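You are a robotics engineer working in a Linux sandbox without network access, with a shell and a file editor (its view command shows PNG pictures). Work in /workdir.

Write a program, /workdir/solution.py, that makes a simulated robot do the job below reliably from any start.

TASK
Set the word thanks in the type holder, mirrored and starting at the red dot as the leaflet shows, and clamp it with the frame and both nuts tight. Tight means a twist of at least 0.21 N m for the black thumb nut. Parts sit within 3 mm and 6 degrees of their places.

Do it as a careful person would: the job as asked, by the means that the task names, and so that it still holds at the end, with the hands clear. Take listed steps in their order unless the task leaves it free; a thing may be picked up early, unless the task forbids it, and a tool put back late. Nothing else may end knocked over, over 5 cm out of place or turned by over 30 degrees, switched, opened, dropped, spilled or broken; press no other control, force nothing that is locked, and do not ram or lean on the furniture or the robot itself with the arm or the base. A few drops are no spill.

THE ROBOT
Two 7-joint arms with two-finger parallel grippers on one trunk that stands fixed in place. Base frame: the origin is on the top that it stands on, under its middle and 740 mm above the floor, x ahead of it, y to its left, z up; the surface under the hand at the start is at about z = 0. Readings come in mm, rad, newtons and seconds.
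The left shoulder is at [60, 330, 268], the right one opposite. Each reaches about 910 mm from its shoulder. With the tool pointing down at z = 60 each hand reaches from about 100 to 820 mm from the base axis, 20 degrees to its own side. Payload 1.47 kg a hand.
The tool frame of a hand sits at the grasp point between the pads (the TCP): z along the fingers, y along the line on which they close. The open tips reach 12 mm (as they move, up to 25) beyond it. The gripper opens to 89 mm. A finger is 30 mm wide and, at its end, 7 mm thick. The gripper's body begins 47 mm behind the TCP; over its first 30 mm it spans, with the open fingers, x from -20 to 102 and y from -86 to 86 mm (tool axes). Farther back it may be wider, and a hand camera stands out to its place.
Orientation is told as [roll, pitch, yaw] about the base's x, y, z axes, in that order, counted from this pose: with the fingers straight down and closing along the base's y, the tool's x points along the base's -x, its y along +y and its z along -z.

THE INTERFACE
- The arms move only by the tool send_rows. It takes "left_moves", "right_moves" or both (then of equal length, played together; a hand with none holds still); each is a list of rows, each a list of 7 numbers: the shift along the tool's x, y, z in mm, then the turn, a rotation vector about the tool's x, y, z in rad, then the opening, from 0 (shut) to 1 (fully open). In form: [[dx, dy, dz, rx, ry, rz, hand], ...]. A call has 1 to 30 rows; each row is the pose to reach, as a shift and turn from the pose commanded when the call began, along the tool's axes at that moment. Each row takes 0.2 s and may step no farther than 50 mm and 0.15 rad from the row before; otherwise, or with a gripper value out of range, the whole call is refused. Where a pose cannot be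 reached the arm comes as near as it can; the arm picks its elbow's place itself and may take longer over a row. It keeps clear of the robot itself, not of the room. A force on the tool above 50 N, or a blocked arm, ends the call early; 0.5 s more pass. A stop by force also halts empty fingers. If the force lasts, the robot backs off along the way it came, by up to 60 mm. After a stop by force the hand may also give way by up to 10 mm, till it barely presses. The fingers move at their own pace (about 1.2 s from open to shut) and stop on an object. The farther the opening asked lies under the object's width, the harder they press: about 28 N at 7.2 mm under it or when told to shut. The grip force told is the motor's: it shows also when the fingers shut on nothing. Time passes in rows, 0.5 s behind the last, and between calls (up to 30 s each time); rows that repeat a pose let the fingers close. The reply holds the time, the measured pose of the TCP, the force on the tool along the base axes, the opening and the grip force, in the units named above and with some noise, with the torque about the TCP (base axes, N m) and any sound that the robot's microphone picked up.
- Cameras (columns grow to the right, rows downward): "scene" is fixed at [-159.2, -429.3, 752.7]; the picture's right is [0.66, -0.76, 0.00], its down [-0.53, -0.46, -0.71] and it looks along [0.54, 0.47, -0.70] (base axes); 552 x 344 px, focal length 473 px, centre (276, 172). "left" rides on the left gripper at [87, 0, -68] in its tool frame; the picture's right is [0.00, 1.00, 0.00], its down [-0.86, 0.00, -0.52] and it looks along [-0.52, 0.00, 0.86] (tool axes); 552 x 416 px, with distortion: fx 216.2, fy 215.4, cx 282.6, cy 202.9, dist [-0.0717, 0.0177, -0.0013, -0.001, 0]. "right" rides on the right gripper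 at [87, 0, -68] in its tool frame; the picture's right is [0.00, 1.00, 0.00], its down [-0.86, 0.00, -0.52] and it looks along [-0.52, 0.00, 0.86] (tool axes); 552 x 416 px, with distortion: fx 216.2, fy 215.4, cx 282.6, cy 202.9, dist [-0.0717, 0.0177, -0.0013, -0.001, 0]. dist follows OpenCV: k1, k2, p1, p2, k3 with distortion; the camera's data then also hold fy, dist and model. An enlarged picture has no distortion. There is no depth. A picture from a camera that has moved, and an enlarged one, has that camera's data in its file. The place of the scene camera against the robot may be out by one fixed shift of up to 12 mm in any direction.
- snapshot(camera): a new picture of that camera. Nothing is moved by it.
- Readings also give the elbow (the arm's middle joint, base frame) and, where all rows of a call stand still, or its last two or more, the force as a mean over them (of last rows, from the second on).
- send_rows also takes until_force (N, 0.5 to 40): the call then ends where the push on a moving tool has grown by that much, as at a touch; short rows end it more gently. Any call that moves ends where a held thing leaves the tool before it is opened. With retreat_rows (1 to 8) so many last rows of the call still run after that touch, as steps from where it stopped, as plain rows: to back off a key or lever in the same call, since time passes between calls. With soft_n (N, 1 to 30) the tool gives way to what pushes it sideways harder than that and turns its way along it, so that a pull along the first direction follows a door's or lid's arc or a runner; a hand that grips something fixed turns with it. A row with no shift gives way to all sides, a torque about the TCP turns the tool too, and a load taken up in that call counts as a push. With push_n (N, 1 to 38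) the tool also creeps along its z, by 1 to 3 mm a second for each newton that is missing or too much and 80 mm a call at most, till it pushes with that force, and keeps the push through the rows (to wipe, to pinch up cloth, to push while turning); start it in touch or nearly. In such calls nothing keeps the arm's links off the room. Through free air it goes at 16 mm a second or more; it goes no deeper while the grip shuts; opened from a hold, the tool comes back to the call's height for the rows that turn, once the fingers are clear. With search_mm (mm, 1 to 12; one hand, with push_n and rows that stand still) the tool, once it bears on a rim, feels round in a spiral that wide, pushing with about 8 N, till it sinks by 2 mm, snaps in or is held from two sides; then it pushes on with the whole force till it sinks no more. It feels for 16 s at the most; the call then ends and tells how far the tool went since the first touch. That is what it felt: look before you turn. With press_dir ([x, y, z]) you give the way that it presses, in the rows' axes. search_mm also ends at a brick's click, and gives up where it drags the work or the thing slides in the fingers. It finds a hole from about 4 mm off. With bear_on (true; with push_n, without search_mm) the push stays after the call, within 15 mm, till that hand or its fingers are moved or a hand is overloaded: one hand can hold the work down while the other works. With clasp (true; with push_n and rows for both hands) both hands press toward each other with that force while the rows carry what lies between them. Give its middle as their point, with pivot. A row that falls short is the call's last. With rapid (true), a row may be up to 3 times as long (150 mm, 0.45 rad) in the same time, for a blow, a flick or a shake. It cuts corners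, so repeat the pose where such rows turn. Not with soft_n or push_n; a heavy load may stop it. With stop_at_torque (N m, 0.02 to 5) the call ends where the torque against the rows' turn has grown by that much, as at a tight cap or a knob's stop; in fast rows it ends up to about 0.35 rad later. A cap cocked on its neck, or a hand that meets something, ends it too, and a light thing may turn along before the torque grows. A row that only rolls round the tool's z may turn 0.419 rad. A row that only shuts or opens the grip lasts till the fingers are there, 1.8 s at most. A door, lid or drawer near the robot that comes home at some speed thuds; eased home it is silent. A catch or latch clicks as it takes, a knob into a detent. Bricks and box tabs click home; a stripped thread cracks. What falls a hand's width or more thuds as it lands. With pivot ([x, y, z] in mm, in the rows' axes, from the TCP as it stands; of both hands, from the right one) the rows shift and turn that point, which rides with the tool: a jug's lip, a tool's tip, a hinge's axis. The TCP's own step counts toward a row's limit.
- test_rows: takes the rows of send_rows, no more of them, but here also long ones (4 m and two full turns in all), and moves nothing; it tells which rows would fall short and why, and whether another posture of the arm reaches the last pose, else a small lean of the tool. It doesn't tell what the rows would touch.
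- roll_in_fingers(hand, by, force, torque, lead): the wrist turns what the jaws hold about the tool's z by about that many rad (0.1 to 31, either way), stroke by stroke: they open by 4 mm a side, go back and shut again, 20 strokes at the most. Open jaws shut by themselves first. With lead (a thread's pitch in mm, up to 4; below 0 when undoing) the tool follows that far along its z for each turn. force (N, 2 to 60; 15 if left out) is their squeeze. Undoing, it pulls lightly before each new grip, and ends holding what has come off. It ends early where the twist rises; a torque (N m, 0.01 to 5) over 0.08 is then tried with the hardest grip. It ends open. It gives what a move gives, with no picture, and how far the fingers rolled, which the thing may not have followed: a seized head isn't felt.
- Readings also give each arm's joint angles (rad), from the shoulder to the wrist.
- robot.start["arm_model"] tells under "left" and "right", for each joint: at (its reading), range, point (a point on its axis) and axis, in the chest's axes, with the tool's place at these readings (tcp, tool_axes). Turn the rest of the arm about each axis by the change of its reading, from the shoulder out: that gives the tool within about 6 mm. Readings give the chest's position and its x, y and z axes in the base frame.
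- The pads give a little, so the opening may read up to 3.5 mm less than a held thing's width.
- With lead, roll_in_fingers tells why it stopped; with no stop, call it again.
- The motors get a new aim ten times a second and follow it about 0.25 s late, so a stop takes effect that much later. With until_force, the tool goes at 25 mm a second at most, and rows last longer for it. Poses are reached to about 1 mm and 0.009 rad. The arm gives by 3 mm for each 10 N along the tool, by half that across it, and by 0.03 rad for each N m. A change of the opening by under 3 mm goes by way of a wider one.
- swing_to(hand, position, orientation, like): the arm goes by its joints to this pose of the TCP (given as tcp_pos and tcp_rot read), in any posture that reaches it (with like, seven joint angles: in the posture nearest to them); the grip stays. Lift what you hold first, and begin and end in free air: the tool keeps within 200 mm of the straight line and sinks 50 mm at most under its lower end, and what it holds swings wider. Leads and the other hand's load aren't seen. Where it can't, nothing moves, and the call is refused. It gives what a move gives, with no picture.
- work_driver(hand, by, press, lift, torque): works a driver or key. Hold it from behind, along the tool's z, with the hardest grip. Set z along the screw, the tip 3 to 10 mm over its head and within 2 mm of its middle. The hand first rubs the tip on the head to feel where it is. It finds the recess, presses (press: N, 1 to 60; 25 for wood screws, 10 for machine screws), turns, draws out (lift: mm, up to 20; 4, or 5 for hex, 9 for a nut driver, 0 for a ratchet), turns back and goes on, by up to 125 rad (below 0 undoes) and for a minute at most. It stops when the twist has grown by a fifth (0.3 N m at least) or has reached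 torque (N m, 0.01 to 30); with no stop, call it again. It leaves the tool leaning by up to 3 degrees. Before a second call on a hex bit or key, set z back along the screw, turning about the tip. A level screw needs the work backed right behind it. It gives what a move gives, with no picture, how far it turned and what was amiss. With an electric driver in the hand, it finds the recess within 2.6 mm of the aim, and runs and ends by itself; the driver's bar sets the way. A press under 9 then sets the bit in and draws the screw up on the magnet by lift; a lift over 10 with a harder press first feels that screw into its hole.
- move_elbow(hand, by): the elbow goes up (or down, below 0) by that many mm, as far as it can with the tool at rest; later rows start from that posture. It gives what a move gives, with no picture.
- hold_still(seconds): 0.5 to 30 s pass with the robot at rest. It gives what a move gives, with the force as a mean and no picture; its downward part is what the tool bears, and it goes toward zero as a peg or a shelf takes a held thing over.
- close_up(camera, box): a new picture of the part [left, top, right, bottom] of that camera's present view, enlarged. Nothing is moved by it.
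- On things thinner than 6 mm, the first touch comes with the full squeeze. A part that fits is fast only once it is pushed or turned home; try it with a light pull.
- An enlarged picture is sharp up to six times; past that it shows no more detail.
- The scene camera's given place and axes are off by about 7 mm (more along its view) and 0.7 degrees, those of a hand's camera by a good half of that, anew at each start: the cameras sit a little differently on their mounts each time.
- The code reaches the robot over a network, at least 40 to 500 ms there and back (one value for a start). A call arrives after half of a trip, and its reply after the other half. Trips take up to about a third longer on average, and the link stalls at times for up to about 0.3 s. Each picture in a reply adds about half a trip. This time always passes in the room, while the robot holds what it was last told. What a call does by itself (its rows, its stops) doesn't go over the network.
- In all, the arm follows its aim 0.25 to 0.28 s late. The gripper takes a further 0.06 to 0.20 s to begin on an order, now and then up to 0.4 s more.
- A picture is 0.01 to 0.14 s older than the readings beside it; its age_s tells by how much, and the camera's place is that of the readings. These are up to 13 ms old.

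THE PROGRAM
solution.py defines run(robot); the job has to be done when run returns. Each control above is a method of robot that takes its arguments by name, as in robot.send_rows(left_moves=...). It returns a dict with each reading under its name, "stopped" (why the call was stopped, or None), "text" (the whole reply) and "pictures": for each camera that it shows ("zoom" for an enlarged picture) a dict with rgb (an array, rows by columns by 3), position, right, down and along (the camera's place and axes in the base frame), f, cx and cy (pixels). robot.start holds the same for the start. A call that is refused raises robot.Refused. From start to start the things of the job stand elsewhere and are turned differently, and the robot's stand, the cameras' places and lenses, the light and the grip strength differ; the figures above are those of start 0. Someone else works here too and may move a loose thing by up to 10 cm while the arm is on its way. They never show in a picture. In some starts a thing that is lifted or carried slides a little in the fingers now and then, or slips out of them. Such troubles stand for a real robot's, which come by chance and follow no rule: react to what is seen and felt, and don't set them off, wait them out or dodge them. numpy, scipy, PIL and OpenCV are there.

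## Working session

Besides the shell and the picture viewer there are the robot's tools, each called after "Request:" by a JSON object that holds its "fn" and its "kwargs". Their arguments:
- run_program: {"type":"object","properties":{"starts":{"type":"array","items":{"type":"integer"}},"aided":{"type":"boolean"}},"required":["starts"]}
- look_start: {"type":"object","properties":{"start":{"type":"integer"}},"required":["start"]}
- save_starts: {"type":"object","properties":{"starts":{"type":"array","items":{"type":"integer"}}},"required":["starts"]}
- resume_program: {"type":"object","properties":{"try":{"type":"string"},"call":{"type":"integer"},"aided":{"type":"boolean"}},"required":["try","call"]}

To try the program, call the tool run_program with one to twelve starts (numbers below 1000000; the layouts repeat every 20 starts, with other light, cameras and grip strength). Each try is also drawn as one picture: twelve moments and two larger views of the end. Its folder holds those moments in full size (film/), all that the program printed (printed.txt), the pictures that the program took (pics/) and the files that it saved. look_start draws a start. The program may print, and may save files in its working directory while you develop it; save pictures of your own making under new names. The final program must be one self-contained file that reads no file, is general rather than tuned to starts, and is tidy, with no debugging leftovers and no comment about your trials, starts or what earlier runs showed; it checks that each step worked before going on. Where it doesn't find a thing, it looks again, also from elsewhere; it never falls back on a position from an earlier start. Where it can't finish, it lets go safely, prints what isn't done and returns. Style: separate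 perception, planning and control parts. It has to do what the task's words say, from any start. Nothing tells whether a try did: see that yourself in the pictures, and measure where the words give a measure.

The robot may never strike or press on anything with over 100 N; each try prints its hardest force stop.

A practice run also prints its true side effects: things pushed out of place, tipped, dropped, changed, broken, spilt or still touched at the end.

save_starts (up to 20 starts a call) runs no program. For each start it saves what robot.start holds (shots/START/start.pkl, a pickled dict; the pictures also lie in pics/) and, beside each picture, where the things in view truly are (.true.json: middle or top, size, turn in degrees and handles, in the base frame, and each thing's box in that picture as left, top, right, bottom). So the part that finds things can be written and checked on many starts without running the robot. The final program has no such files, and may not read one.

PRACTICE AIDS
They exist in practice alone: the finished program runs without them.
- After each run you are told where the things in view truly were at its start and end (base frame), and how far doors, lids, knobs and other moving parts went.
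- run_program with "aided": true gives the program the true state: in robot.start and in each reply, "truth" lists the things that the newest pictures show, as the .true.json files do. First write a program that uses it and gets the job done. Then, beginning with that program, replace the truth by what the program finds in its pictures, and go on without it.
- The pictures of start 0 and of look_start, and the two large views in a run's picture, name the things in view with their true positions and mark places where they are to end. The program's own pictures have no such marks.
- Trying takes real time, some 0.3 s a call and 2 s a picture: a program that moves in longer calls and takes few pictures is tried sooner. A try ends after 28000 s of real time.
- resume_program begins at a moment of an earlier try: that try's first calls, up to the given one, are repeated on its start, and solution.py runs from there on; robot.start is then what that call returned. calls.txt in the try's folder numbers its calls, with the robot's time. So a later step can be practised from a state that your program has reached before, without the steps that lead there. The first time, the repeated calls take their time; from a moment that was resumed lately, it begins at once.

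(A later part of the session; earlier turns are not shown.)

View /workdir/dev/scenes0.png

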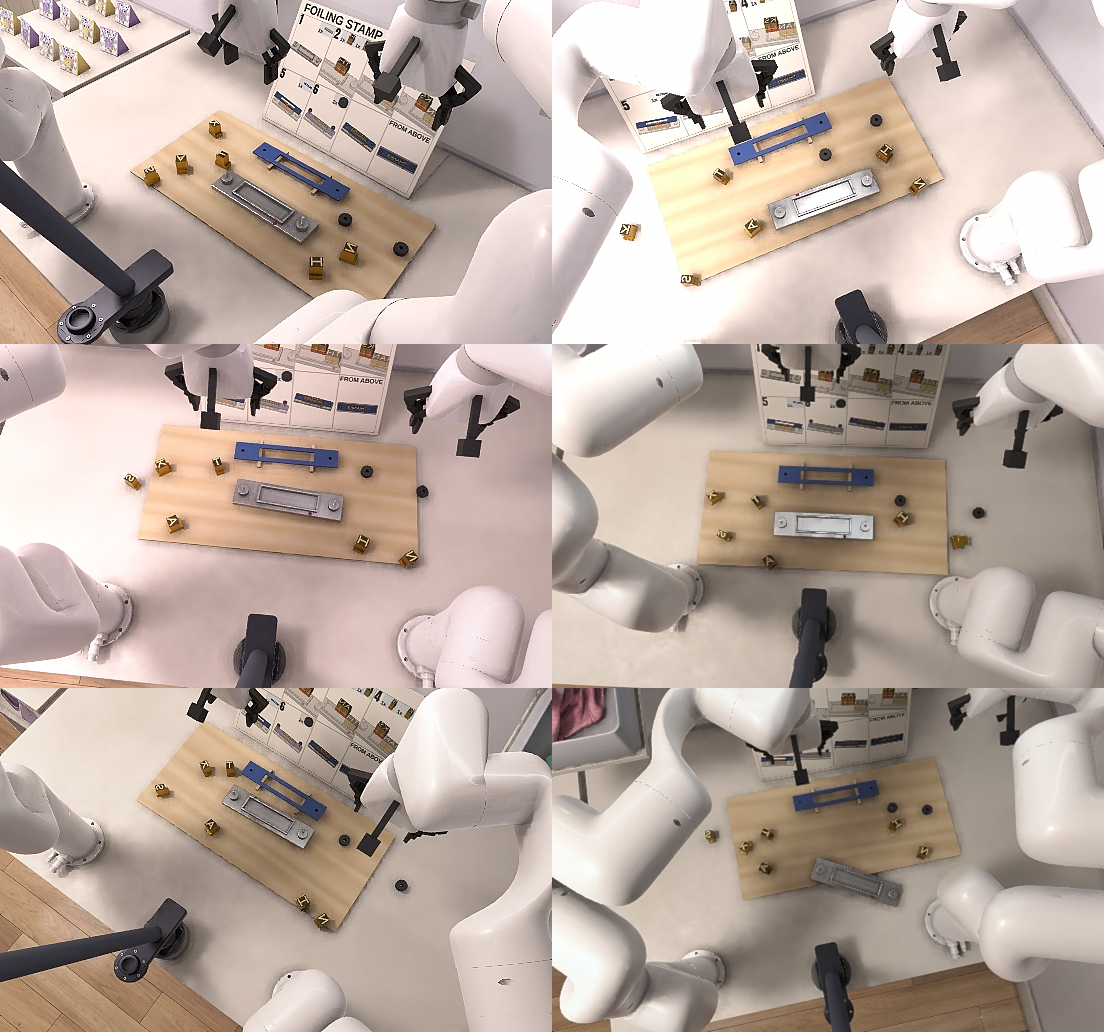

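View /workdir/dev/scenes1.png

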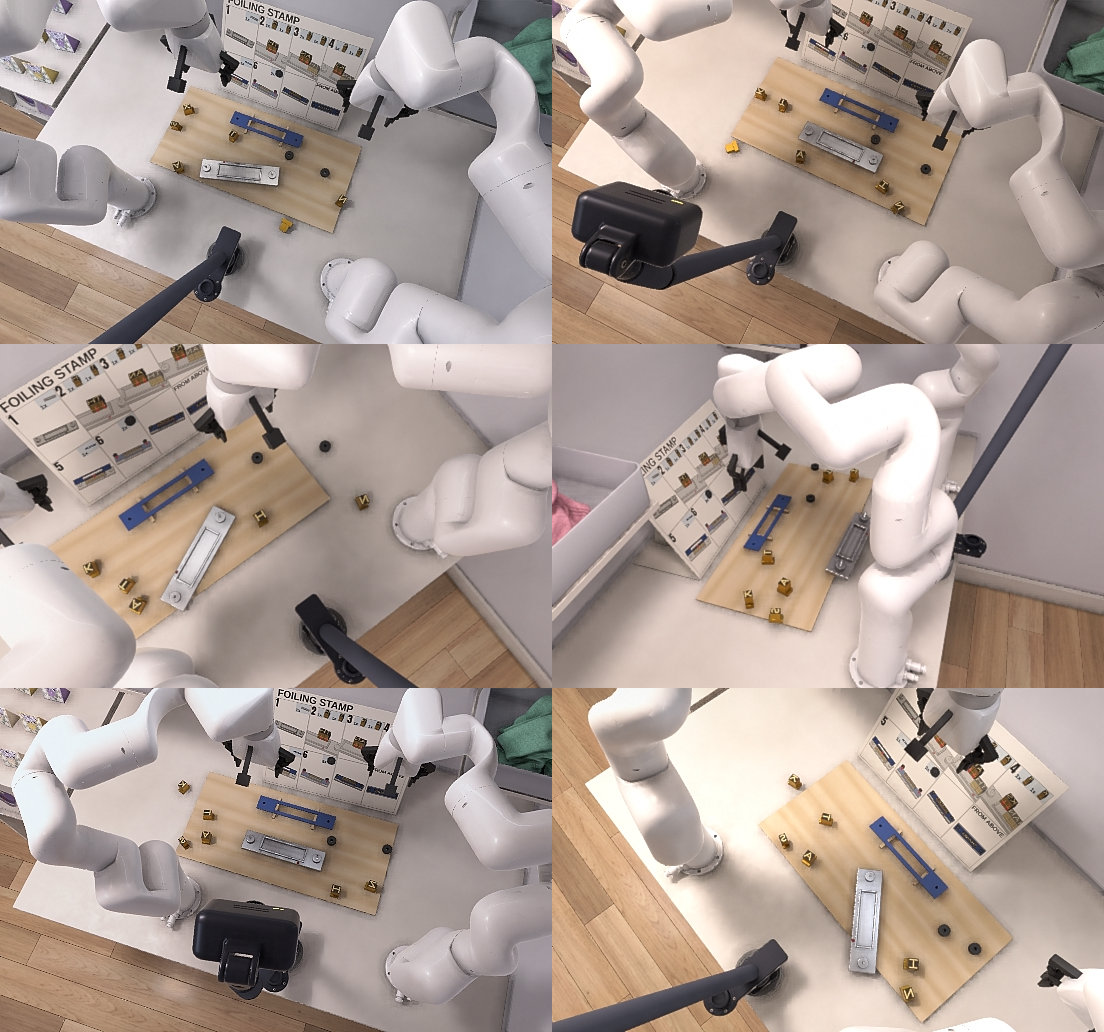

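View /workdir/dev/scenes2.png

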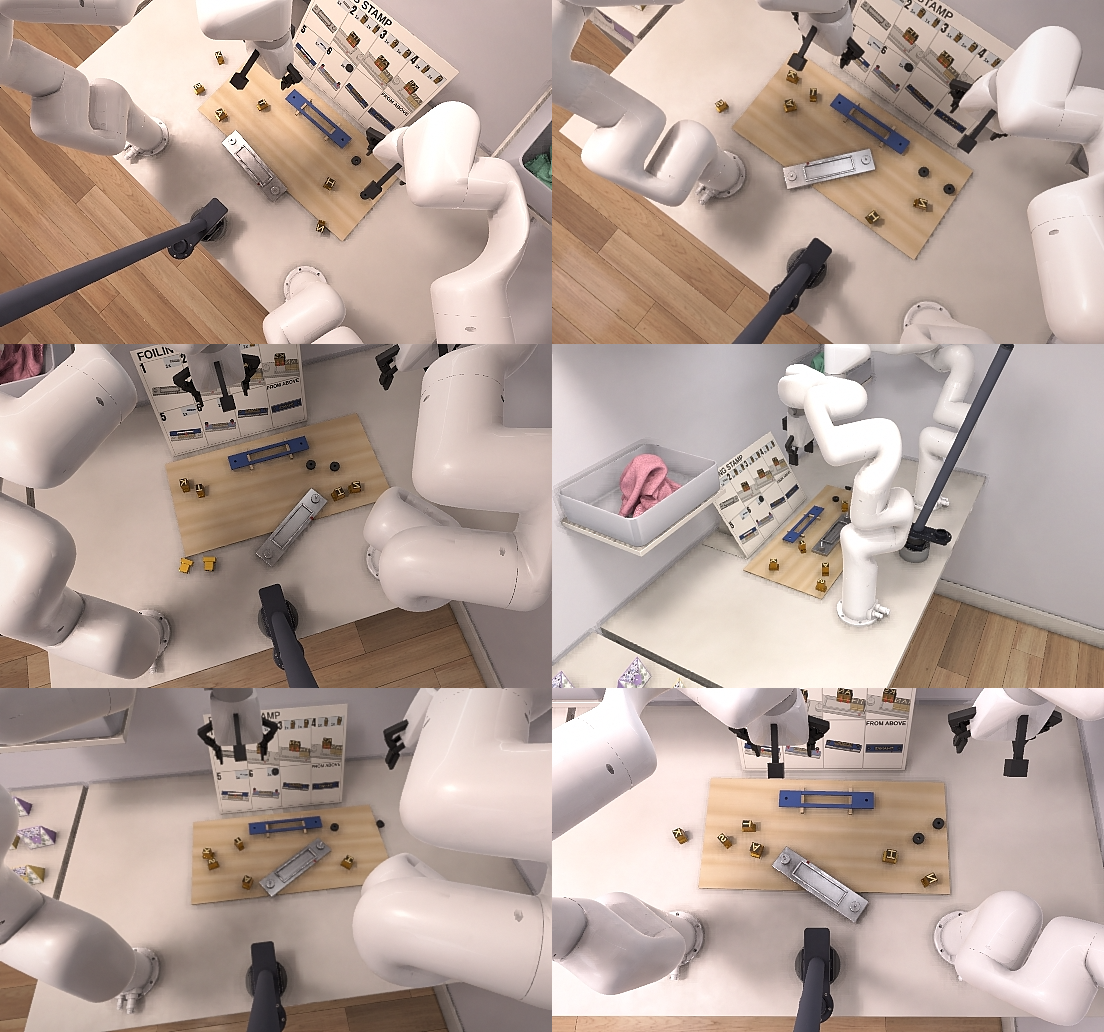

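```bash
cd /workdir; cat > dev/base0.py <<'E'
import numpy as np, cv2, pickle
from scipy.spatial.transform import Rotation as Rot
R0=np.diag([-1.,1,-1])
def rpy2R(r): return Rot.from_euler('xyz',r).as_matrix()@R0
def R2rpy(R): return Rot.from_matrix(R@R0).as_euler('xyz')
class A:
    def __init__(s,robot,h):
        s.r=robot;s.h=h;s.last=robot.start
        s.p=np.array(robot.start[h+'_tcp_pos']);s.R=rpy2R(robot.start[h+'_tcp_rot']);s.g=min(1,robot.start[h+'_finger_gap']/89)
    def go(s,p,R=None,g=None,step=40,**kw):
        p=np.array(p,float);R=s.R if R is None else R; g=s.g if g is None else g
        d=s.R.T@(p-s.p);w=Rot.from_matrix(s.R.T@R).as_rotvec()
        n=int(max(1,np.ceil(np.linalg.norm(d)/step),np.ceil(np.linalg.norm(w)/.14)))
        rows=[[*(d*(i+1)/n),*(w*(i+1)/n),g] for i in range(n)]
        s.last=s.r.send_rows(**{s.h+'_moves':[[float(x) for x in r] for r in rows]},**kw)
        s.p,s.R,s.g=p,R,g
        print(s.h,'go',p.round(1),'->',s.last[s.h+'_tcp_pos'],s.last[s.h+'_tcp_rot'],s.last['stopped'],list(s.last['pictures']))
        return s.last
def proj(pic,P):
    d=np.array(P)-pic['position'];x=d@pic['right']/(d@pic['along']);y=d@pic['down']/(d@pic['along'])
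    if 'dist' in pic:
        k1,k2,p1,p2,k3=pic['dist'];r=x*x+y*y;m=1+k1*r+k2*r*r
        x,y=x*m+2*p1*x*y+p2*(r+2*x*x),y*m+p1*(r+2*y*y)+2*p2*x*y
    return np.array([pic['f']*x+pic['cx'],pic.get('fy',pic['f'])*y+pic['cy']])
def zoom(robot,h,pic,P,w,hh=None):
    u,v=proj(pic,P);hh=hh or w*.75
    b=[int(max(0,u-w/2)),int(max(0,v-hh/2)),int(min(552,u+w/2)),int(min(416,v+hh/2))]
    r=robot.close_up(camera=h,box=b);z=r['pictures']['zoom']
    print('zoom',b,z['rgb'].shape,{k:v for k,v in z.items() if k!='rgb'})
    return r
E
cat dev/base0.py > solution.py; cat >> solution.py <<'E'
def run(robot):
    L=A(robot,'left');R=A(robot,'right')
    print(robot.start.get('truth'))
    R.go([350,-330,330])
    r=L.go([450,0,200],rpy2R([0,-0.5,0]))
    print(r['text'])
    r=robot.snapshot(camera='left');pic=r['pictures']['left'];print(r['text']);print(r.keys())
    u,v=proj(pic,[600,-3,133])
    r=zoom(robot,'left',pic,[600,-3,133],420);print(r['text'])
    for y in (150,50,-50,-150):
        zoom(robot,'left',pic,[605,y,170],120,120)
        zoom(robot,'left',pic,[565,y,60],110,110)
    L.go([340,4,130],rpy2R([0,0.3,0]))
    pic=robot.snapshot(camera='left')['pictures']['left']
    zoom(robot,'left',pic,[322,4,25],330)
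    zoom(robot,'left',pic,[322,70,25],140)
    zoom(robot,'left',pic,[322,-70,25],140)
    zoom(robot,'left',pic,[447,8,21],300)
E
```

```text
(no output)
```

Request:
{"fn": "run_program", "kwargs": {"starts": [0], "aided": true}}

```text
start 0: the program ran to its end; ended at 17 s after 18 calls; force stops 0; side effects: none; picture: runs/003_start0/film.png
truly, at the start (base frame, mm): type holder middle [322.0, 4.0, 30.0], turned -88.0 degrees; letter t type middle [357.0, 155.0, 25.0], turned 7.0 degrees; letter h type middle [266.0, -173.0, 25.0], turned 129.0 degrees; letter a type middle [288.0, 214.0, 25.0], turned 137.0 degrees; letter n type middle [331.0, -203.0, 25.0], turned 18.0 degrees; letter k type middle [422.0, 245.0, 25.0], turned -11.0 degrees; letter s type middle [221.0, 236.0, 25.0], turned -110.0 degrees; blue clamp frame middle [447.0, 8.0, 21.0], turned -88.0 degrees; black thumb nut middle [398.0, -148.0, 15.0], turned 16.0 degrees; black thumb nut middle [408.0, -269.0, 15.0], turned -13.0 degrees; type project board middle [362.0, 5.0, 9.0], turned -88.0 degrees; leaflet middle [639.0, -3.0, 133.0], turned -90.0 degrees
truly, at the end (base frame, mm): type holder middle [322.0, 4.0, 30.0], turned -88.0 degrees; letter t type middle [357.0, 155.0, 25.0], turned 7.0 degrees; letter h type middle [266.0, -173.0, 25.0], turned 129.0 degrees; letter a type middle [288.0, 214.0, 25.0], turned 137.0 degrees; letter n type middle [331.0, -203.0, 25.0], turned 18.0 degrees; letter k type middle [422.0, 245.0, 25.0], turned -11.0 degrees; letter s type middle [221.0, 236.0, 25.0], turned -110.0 degrees; blue clamp frame middle [447.0, 8.0, 21.0], turned -88.0 degrees; black thumb nut middle [398.0, -148.0, 15.0], turned 16.0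 degrees; black thumb nut middle [408.0, -269.0, 15.0], turned -13.0 degrees; type project board middle [362.0, 5.0, 9.0], turned -88.0 degrees; leaflet middle [639.0, -3.0, 133.0], turned -90.0 degrees
4}
zoom [267, 128, 377, 238] (417, 552, 3) {'position': array([343.8,  -2.2, 218.2]), 'right': array([-0.0042,  1.    ,  0.004 ]), 'down': array([ 0.5058, -0.0013,  0.8626]), 'along': array([ 0.8626,  0.0057, -0.5058]), 'f': 801.3, 'cx': 126.1, 'cy': 284.2, 'age_s': 0.024}
zoom [180, 220, 300, 340] (417, 552, 3) {'position': array([343.8,  -2.2, 218.3]), 'right': array([-0.0042,  1.    ,  0.004 ]), 'down': array([ 0.5058, -0.0014,  0.8627]), 'along': array([ 0.8626,  0.0057, -0.5058]), 'f': 712.7, 'cx': 422.5, 'cy': -56.8, 'age_s': 0.042}
zoom [188, 128, 298, 238] (417, 552, 3) {'position': array([343.8,  -2.2, 218.3]), 'right': array([-0.0042,  1.    ,  0.004 ]), 'down': array([ 0.5058, -0.0014,  0.8627]), 'along': array([ 0.8626,  0.0057, -0.5058]), 'f': 802.5, 'cx': 425.9, 'cy': 284.0, 'age_s': 0.05}
zoom [96, 218, 216, 338] (417, 552, 3) {'position': array([343.8,  -2.2, 218.2]), 'right': array([-0.0042,  1.    ,  0.004 ]), 'down': array([ 0.5058, -0.0014,  0.8627]), 'along': array([ 0.8626,  0.0057, -0.5058]), 'f': 695.0, 'cx': 703.3, 'cy': -49.4, 'age_s': 0.024}
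zoom [110, 128, 220, 238] (417, 552, 3) {'position': array([343.8,  -2.2, 218.3]), 'right': array([-0.0042,  1.    ,  0.004 ]), 'down': array([ 0.5058, -0.0013,  0.8627]), 'along': array([ 0.8626,  0.0057, -0.5058]), 'f': 781.9, 'cx': 716.0, 'cy': 283.5, 'age_s': 0.042}
left go [340.   4. 130.] -> [339.5, 3.6, 129.5] [0.0, 0.302, -0.002] None []
zoom [118, 73, 448, 320] (417, 552, 3) {'position': array([278.9,   2.9, 220.5]), 'right': array([0.0015, 1.    , 0.0026]), 'down': array([ 0.9705, -0.0021,  0.2411]), 'along': array([ 0.2411,  0.0021, -0.9705]), 'f': 341.8, 'cx': 274.4, 'cy': 218.7, 'age_s': 0.03}
zoom [283, 144, 423, 249] (417, 552, 3) {'position': array([278.9,   2.9, 220.5]), 'right': array([0.0015, 1.    , 0.0026]), 'down': array([ 0.9705, -0.0021,  0.2412]), 'along': array([ 0.2412,  0.0021, -0.9705]), 'f': 822.9, 'cx': -1.5, 'cy': 233.2, 'age_s': 0.038}
zoom [134, 144, 274, 249] (417, 552, 3) {'position': array([278.9,   2.9, 220.5]), 'right': array([0.0015, 1.    , 0.0026]), 'down': array([ 0.9705, -0.0021,  0.2412]), 'along': array([ 0.2412,  0.0021, -0.9705]), 'f': 822.9, 'cx': 584.6, 'cy': 233.2, 'age_s': 0.022}
zoom [136, 194, 436, 416] (417, 552, 3) {'position': array([278.9,   2.9, 220.5]), 'right': array([0.0015, 1.    , 0.0026]), 'down': array([ 0.9705, -0.0021,  0.2412]), 'along': array([ 0.2412,  0.0021, -0.9705]), 'f': 368.4, 'cx': 268.4, 'cy': 20.0, 'age_s': 0.03}
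```

```bash
cd /workdir; ls runs/003_start0 runs/003_start0/*/; cut -c1-600 runs/003_start0/printed.txt | head -80; cat runs/003_start0/calls.txt | cut -c1-200
```

```text
runs/003_start0:
calls.txt
film
film.png
pics
printed.txt
solution.py

runs/003_start0/film/:
00_0s.png
01_0s.png
02_5s.png
03_5s.png
04_5s.png
05_5s.png
06_13s.png
07_13s.png
08_13s.png
09_13s.png
10_17s.png
11_17s.png

runs/003_start0/pics/:
000_left.json
000_left.png
000_right.json
000_right.png
000_scene.json
000_scene.png
003_left.json
003_left.png
004_zoom.json
004_zoom.png
005_zoom.json
005_zoom.png
007_zoom.json
007_zoom.png
008_zoom.json
008_zoom.png
009_zoom.json
009_zoom.png
010_zoom.json
010_zoom.png
011_zoom.json
011_zoom.png
012_zoom.json
012_zoom.png
013_zoom.json
013_zoom.png
016_left.json
016_left.png
017_zoom.json
017_zoom.png
018_zoom.json
018_zoom.png
019_zoom.json
019_zoom.png
020_zoom.json
020_zoom.png
[{'name': 'type holder', 'centre': [322.0, 4.0, 30.0], 'size': [240.0, 60.0, 43.0], 'yaw': -88.0, 'tilt': 0, 'foot_top_z': [8.0, 51.0]}, {'name': 'letter t type', 'centre': [357.0, 155.0, 25.0], 'size': [18.0, 32.0, 34.0], 'yaw': 7.0, 'tilt': 0, 'foot_top_z': [8.0, 42.0]}, {'name': 'letter h type', 'centre': [266.0, -173.0, 25.0], 'size': [24.0, 32.0, 34.0], 'yaw': 129.0, 'tilt': 0, 'foot_top_z': [8.0, 42.0]}, {'name': 'letter a type', 'centre': [288.0, 214.0, 25.0], 'size': [22.0, 32.0, 34.0], 'yaw': 137.0, 'tilt': 0, 'foot_top_z': [8.0, 42.0]}, {'name': 'letter n type', 'centre': [331.0, -20
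right go [ 350. -330.  330.] -> [350.2, -329.9, 329.8] [0.002, -0.003, 0.002] None []
left go [450.   0. 200.] -> [450.6, -0.8, 199.1] [0.003, -0.496, 0.004] None []
clock: 3.5
left_tcp_pos: [450.6, -0.8, 199.1]
left_tcp_rot: [0.003, -0.496, 0.004]
left_force: [-1.2, 0.6, -0.7]
left_wrist_torque: [-0.02, -0.02, 0.01]
left_finger_gap: 88.8
left_grip_force: 0.1
left_joint angles: [0.702, -0.016, 0.096, 2.269, -0.625, 0.627, -1.874]
left_elbow: [92.2, 294.1, 563.6]
right_tcp_pos: [350.3, -330.1, 329.8]
right_tcp_rot: [0.0, -0.001, 0.0]
right_force: [-0.4, -0.3, -0.1]
right_wrist_torque: [-0.04, 0.01, 0.02]
right_finger_gap: 88.6
right_grip_force: 0.0
right_joint angles: [1.131, -0.958, -0.67, 2.274, -0.539, 1.688, -2.508]
right_elbow: [-4.1, -539.1, 470.2]
left joints allow a turn about the tool's z of: [1.047, -4.887]
chest position: [-0.0, 0.1, 267.9]
chest axes: [[1.0, 0.0, 0.0], [0.0, 1.0, 0.0], [0.0, 0.0, 1.0]]
taken
dict_keys(['stopped', 'text', 'taken', 'truth', 'pictures'])
zoom [70, 90, 490, 405] (417, 552, 3) {'position': array([343.8,  -2.1, 218.3]), 'right': array([-0.0042,  1.    ,  0.004 ]), 'down': array([ 0.5058, -0.0013,  0.8627]), 'along': array([ 0.8627,  0.0057, -0.5058]), 'f': 262.8, 'cx': 278.1, 'cy': 147.9, 'age_s': 0.027}
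1.22 times; it has an f, cx and cy of its own
zoom [348, 217, 468, 337] (417, 552, 3) {'position': array([343.8,  -2.2, 218.2]), 'right': array([-0.0042,  1.    ,  0.004 ]), 'down': array([ 0.5058, -0.0013,  0.8627]), 'along': array([ 0.8626,  0.0057, -0.5058]), 'f': 692.2, 'cx': -148.0, 'cy': -45.8, 'age_s': 0.035}
zoom [344, 128, 454, 238] (417, 552, 3) {'position': array([343.8,  -2.2, 218.3]), 'right': array([-0.0042,  1.    ,  0.004 ]), 'down': array([ 0.5058, -0.0014,  0.8627]), 'along': array([ 0.8627,  0.0057, -0.5058]), 'f': 778.9, 'cx': -160.2, 'cy': 283.4, 'age_s': 0.032}
zoom [266, 219, 386, 339] (417, 552, 3) {'position': array([343.8,  -2.2, 218.3]), 'right': array([-0.0043,  1.    ,  0.004 ]), 'down': array([ 0.5058, -0.0013,  0.8627]), 'along': array([ 0.8626,  0.0057, -0.5058]), 'f': 710.7, 'cx': 125.9, 'cy': -53.1, 'age_s': 0.04}
zoom [267, 128, 377, 238] (417, 552, 3) {'position': array([343.8,  -2.2, 218.2]), 'right': array([-0.0042,  1.    ,  0.004 ]), 'down': array([ 0.5058, -0.0013,  0.8626]), 'along': array([ 0.8626,  0.0057, -0.5058]), 'f': 801.3, 'cx': 126.1, 'cy': 284.2, 'age_s': 0.024}
zoom [180, 220, 300, 340] (417, 552, 3) {'position': array([343.8,  -2.2, 218.3]), 'right': array([-0.0042,  1.    ,  0.004 ]), 'down': array([ 0.5058, -0.0014,  0.8627]), 'along': array([ 0.8626,  0.0057, -0.5058]), 'f': 712.7, 'cx': 422.5, 'cy': -56.8, 'age_s': 0.042}
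zoom [188, 128, 298, 238] (417, 552, 3) {'position': array([343.8,  -2.2, 218.3]), 'right': array([-0.0042,  1.    ,  0.004 ]), 'down': array([ 0.5058, -0.0014,  0.8627]), 'along': array([ 0.8626,  0.0057, -0.5058]), 'f': 802.5, 'cx': 425.9, 'cy': 284.0, 'age_s': 0.05}
zoom [96, 218, 216, 338] (417, 552, 3) {'position': array([343.8,  -2.2, 218.2]), 'right': array([-0.0042,  1.    ,  0.004 ]), 'down': array([ 0.5058, -0.0014,  0.8627]), 'along': array([ 0.8626,  0.0057, -0.5058]), 'f': 695.0, 'cx': 703.3, 'cy': -49.4, 'age_s': 0.024}
zoom [110, 128, 220, 238] (417, 552, 3) {'position': array([343.8,  -2.2, 218.3]), 'right': array([-0.0042,  1.    ,  0.004 ]), 'down': array([ 0.5058, -0.0013,  0.8627]), 'along': array([ 0.8626,  0.0057, -0.5058]), 'f': 781.9, 'cx': 716.0, 'cy': 283.5, 'age_s': 0.042}
left go [340.   4. 130.] -> [339.5, 3.6, 129.5] [0.0, 0.302, -0.002] None []
zoom [118, 73, 448, 320] (417, 552, 3) {'position': array([278.9,   2.9, 220.5]), 'right': array([0.0015, 1.    , 0.0026]), 'down': array([ 0.9705, -0.0021,  0.2411]), 'along': array([ 0.2411,  0.0021, -0.9705]), 'f': 341.8, 'cx': 274.4, 'cy': 218.7, 'age_s': 0.03}
zoom [283, 144, 423, 249] (417, 552, 3) {'position': array([278.9,   2.9, 220.5]), 'right': array([0.0015, 1.    , 0.0026]), 'down': array([ 0.9705, -0.0021,  0.2412]), 'along': array([ 0.2412,  0.0021, -0.9705]), 'f': 822.9, 'cx': -1.5, 'cy': 233.2, 'age_s': 0.038}
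zoom [134, 144, 274, 249] (417, 552, 3) {'position': array([278.9,   2.9, 220.5]), 'right': array([0.0015, 1.    , 0.0026]), 'down': array([ 0.9705, -0.0021,  0.2412]), 'along': array([ 0.2412,  0.0021, -0.9705]), 'f': 822.9, 'cx': 584.6, 'cy': 233.2, 'age_s': 0.022}
zoom [136, 194, 436, 416] (417, 552, 3) {'position': array([278.9,   2.9, 220.5]), 'right': array([0.0015, 1.    , 0.0026]), 'down': array([ 0.9705, -0.0021,  0.2412]), 'along': array([ 0.2412,  0.0021, -0.9705]), 'f': 368.4, 'cx': 268.4, 'cy': 20.0, 'age_s': 0.03}
1 1.6 s send_rows
2 3.5 s send_rows
3 4.0 s snapshot
4 4.7 s close_up
5 5.4 s close_up
6 6.1 s close_up
7 6.8 s close_up
8 7.5 s close_up
9 8.2 s close_up
10 8.9 s close_up
11 9.7 s close_up
12 10.4 s close_up
13 12.8 s send_rows
14 13.3 s snapshot
15 14.0 s close_up
16 14.7 s close_up
17 15.4 s close_up
18 16.1 s close_up
```

View /workdir/runs/003_start0/film.png

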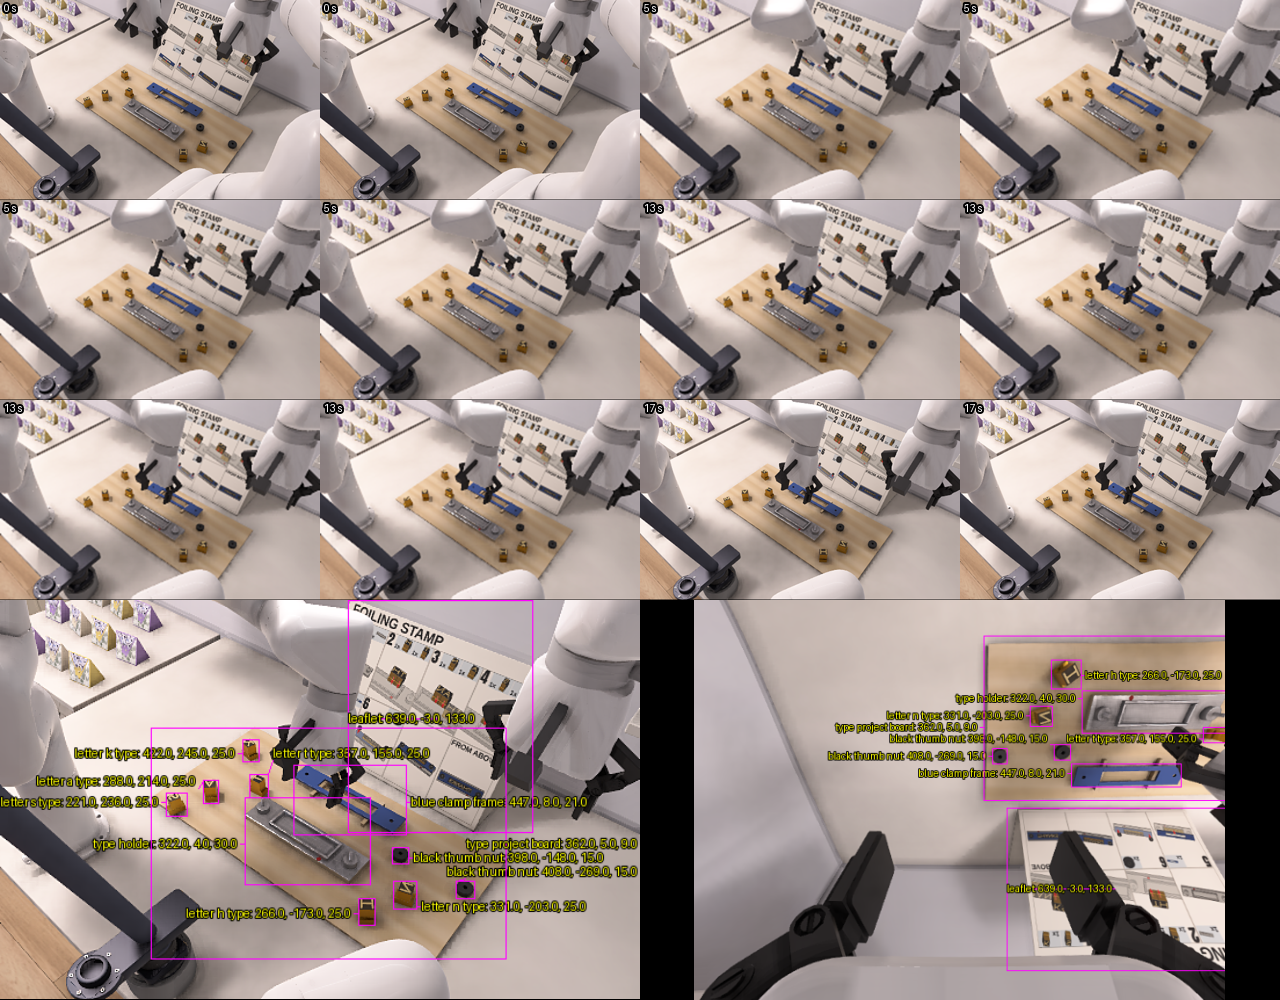

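```bash
cd /workdir; cat > dev/mont.py <<'E'
import sys,numpy as np
from PIL import Image,ImageDraw
# mont.py out cols scale rot files...
out,cols,scale,rot=sys.argv[1],int(sys.argv[2]),float(sys.argv[3]),int(sys.argv[4])
fs=sys.argv[5:]
ims=[Image.open(f).convert('RGB').rotate(rot) for f in fs]
w=int(max(i.width for i in ims)*scale);h=int(max(i.height for i in ims)*scale)
M=Image.new('RGB',(w*cols,h*((len(ims)+cols-1)//cols)))
for k,(i,f) in enumerate(zip(ims,fs)):
    i=i.resize((int(i.width*scale),int(i.height*scale)),Image.LANCZOS);ImageDraw.Draw(i).text((2,2),f.split('/')[-1],fill=(255,0,0))
    M.paste(i,(k%cols*w,k//cols*h))
M.save(out)
E
P=runs/003_start0/pics; python3 dev/mont.py dev/m.png 3 1 180 $P/00[4-9]_zoom.png $P/01[0-3]_zoom.png;  python3 dev/mont.py dev/m2.png 2 1.2 180 $P/01[7-9]_zoom.png $P/020_zoom.png
```

```text
(no output)
```

View /workdir/dev/m.png

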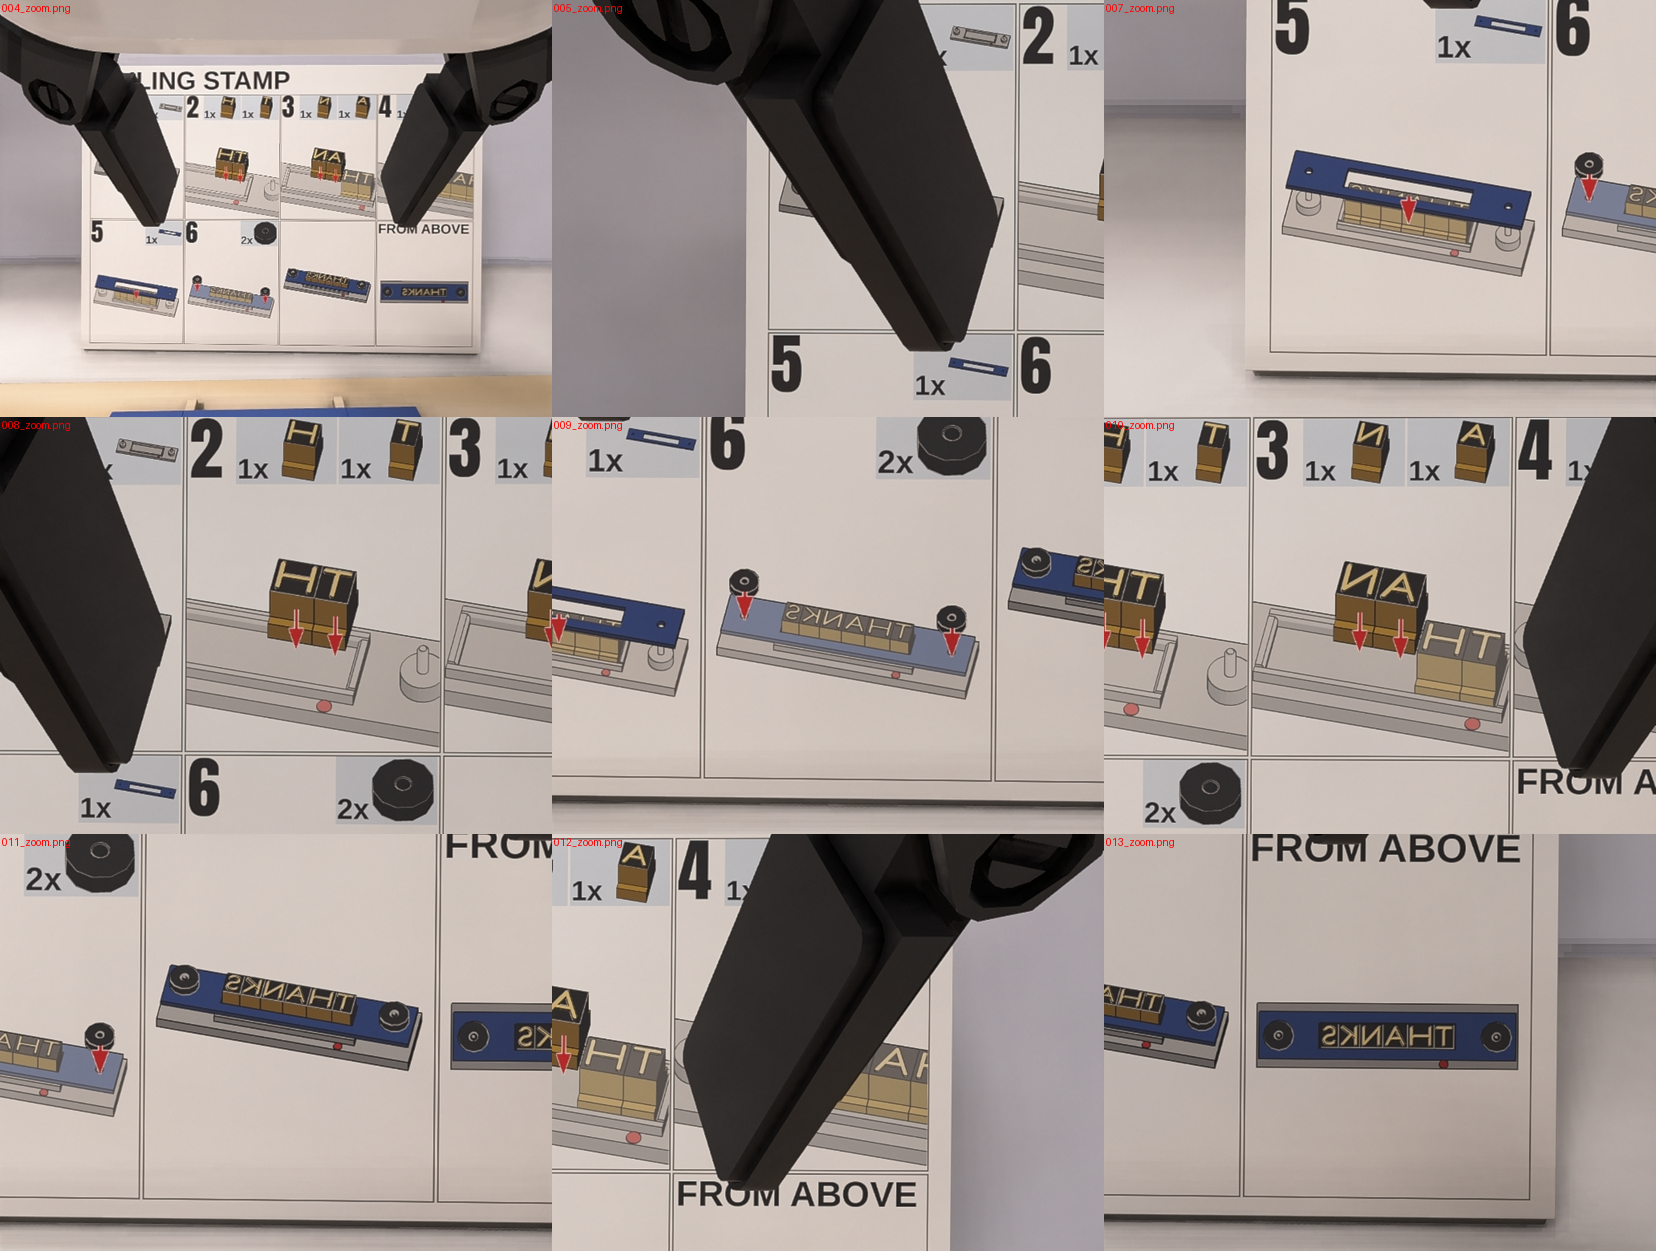

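View /workdir/dev/m2.png

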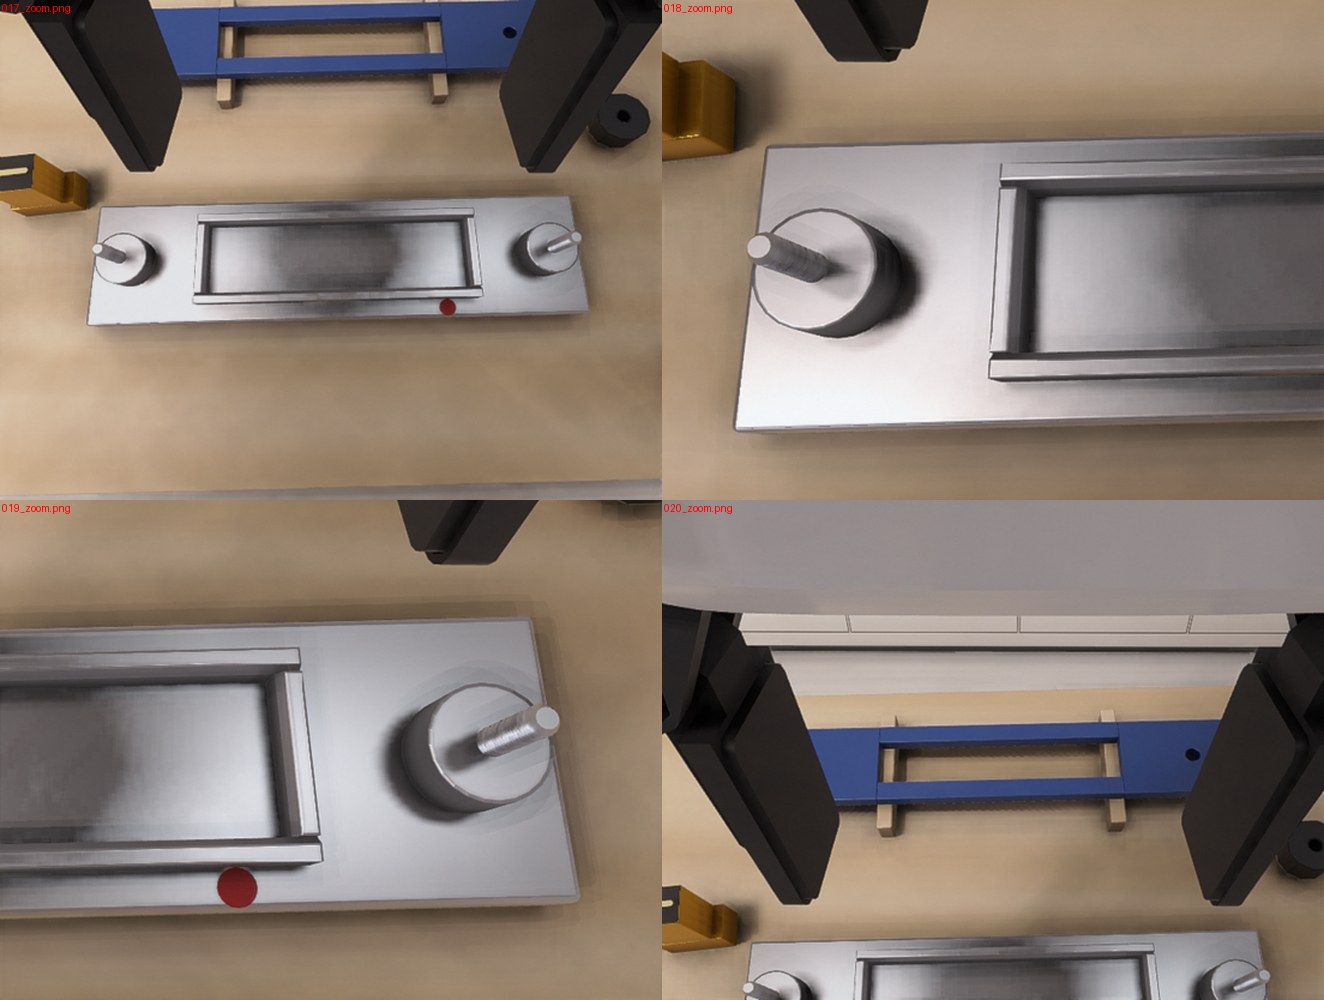

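```bash
cd /workdir; cat >> dev/base0.py <<'E'
CP=np.array([87.,0,-68]);CR=np.array([[0,1,0],[-.8556,0,-.5176],[-.5176,0,.8556]]).T
def Rz(a): return Rot.from_euler('z',a,degrees=True).as_matrix()
def tool(yaw,pitch=0,roll=0): return Rot.from_euler('xyz',[roll,pitch,yaw],degrees=True).as_matrix()@R0
def viewpose(P,dist,R,xy=(0,0)):
    d=np.array([xy[0],xy[1],1.]);d/=np.linalg.norm(d)
    return np.array(P)-R@(CR@d*dist+CP)
def fakepic(a):
    p=np.array(a.last[a.h+'_tcp_pos']);R=rpy2R(a.last[a.h+'_tcp_rot']);C=R@CR
    return dict(position=p+R@CP,right=C[:,0],down=C[:,1],along=C[:,2],f=216.2,fy=215.4,cx=282.6,cy=202.9,dist=[-0.0717,0.0177,-0.0013,-0.001,0])
LOG=[]
def shot(a,P,w,tag):
    u,v=proj(fakepic(a),P);hh=w*.755
    b=[int(max(0,u-w/2)),int(max(0,v-hh/2)),int(min(552,u+w/2)),int(min(416,v+hh/2))]
    z=a.r.close_up(camera=a.h,box=b)['pictures']['zoom']
    r=a.r.hold_still(seconds=.5)
    LOG.append(dict(tag=tag,h=a.h,pic=z,p=r[a.h+'_tcp_pos'],rot=r[a.h+'_tcp_rot'],p0=a.last[a.h+'_tcp_pos'],rot0=a.last[a.h+'_tcp_rot'],q=r[a.h+'_joint angles'],cmd=(a.p,a.R),gap=r[a.h+'_finger_gap'],box=b))
def T(robot,name):
    t=[t for t in robot.start['truth'] if name in t['name']][0]
    return np.array(t['centre']),t['yaw']
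E
cat dev/base0.py > solution.py; cat >> solution.py <<'E'
def run(robot):
    L=A(robot,'left');R=A(robot,'right')
    c,y=T(robot,'holder');dot=c+Rz(y)@[52,-25,-12]
    rng=np.random.default_rng(1)
    R.go([350,-380,300])
    for a,sg in ((L,1),(R,-1)):
        for yaw in np.linspace(0,260,20):
            Rt=tool(sg*yaw,rng.uniform(-5,30),rng.uniform(-15,15))
            p=viewpose(dot,rng.uniform(170,260),Rt,(rng.uniform(-.6,.6),rng.uniform(-.6,0.05)))
            p[2]=max(p[2],95)
            a.go(p,Rt);shot(a,dot,92,'dot')
        a.go([330,sg*100,250],tool(sg*130))
        a.go([350,sg*380,300],tool(sg*90))
    pickle.dump(LOG,open('log.pkl','wb'))
E
```

```text
(no output)
```

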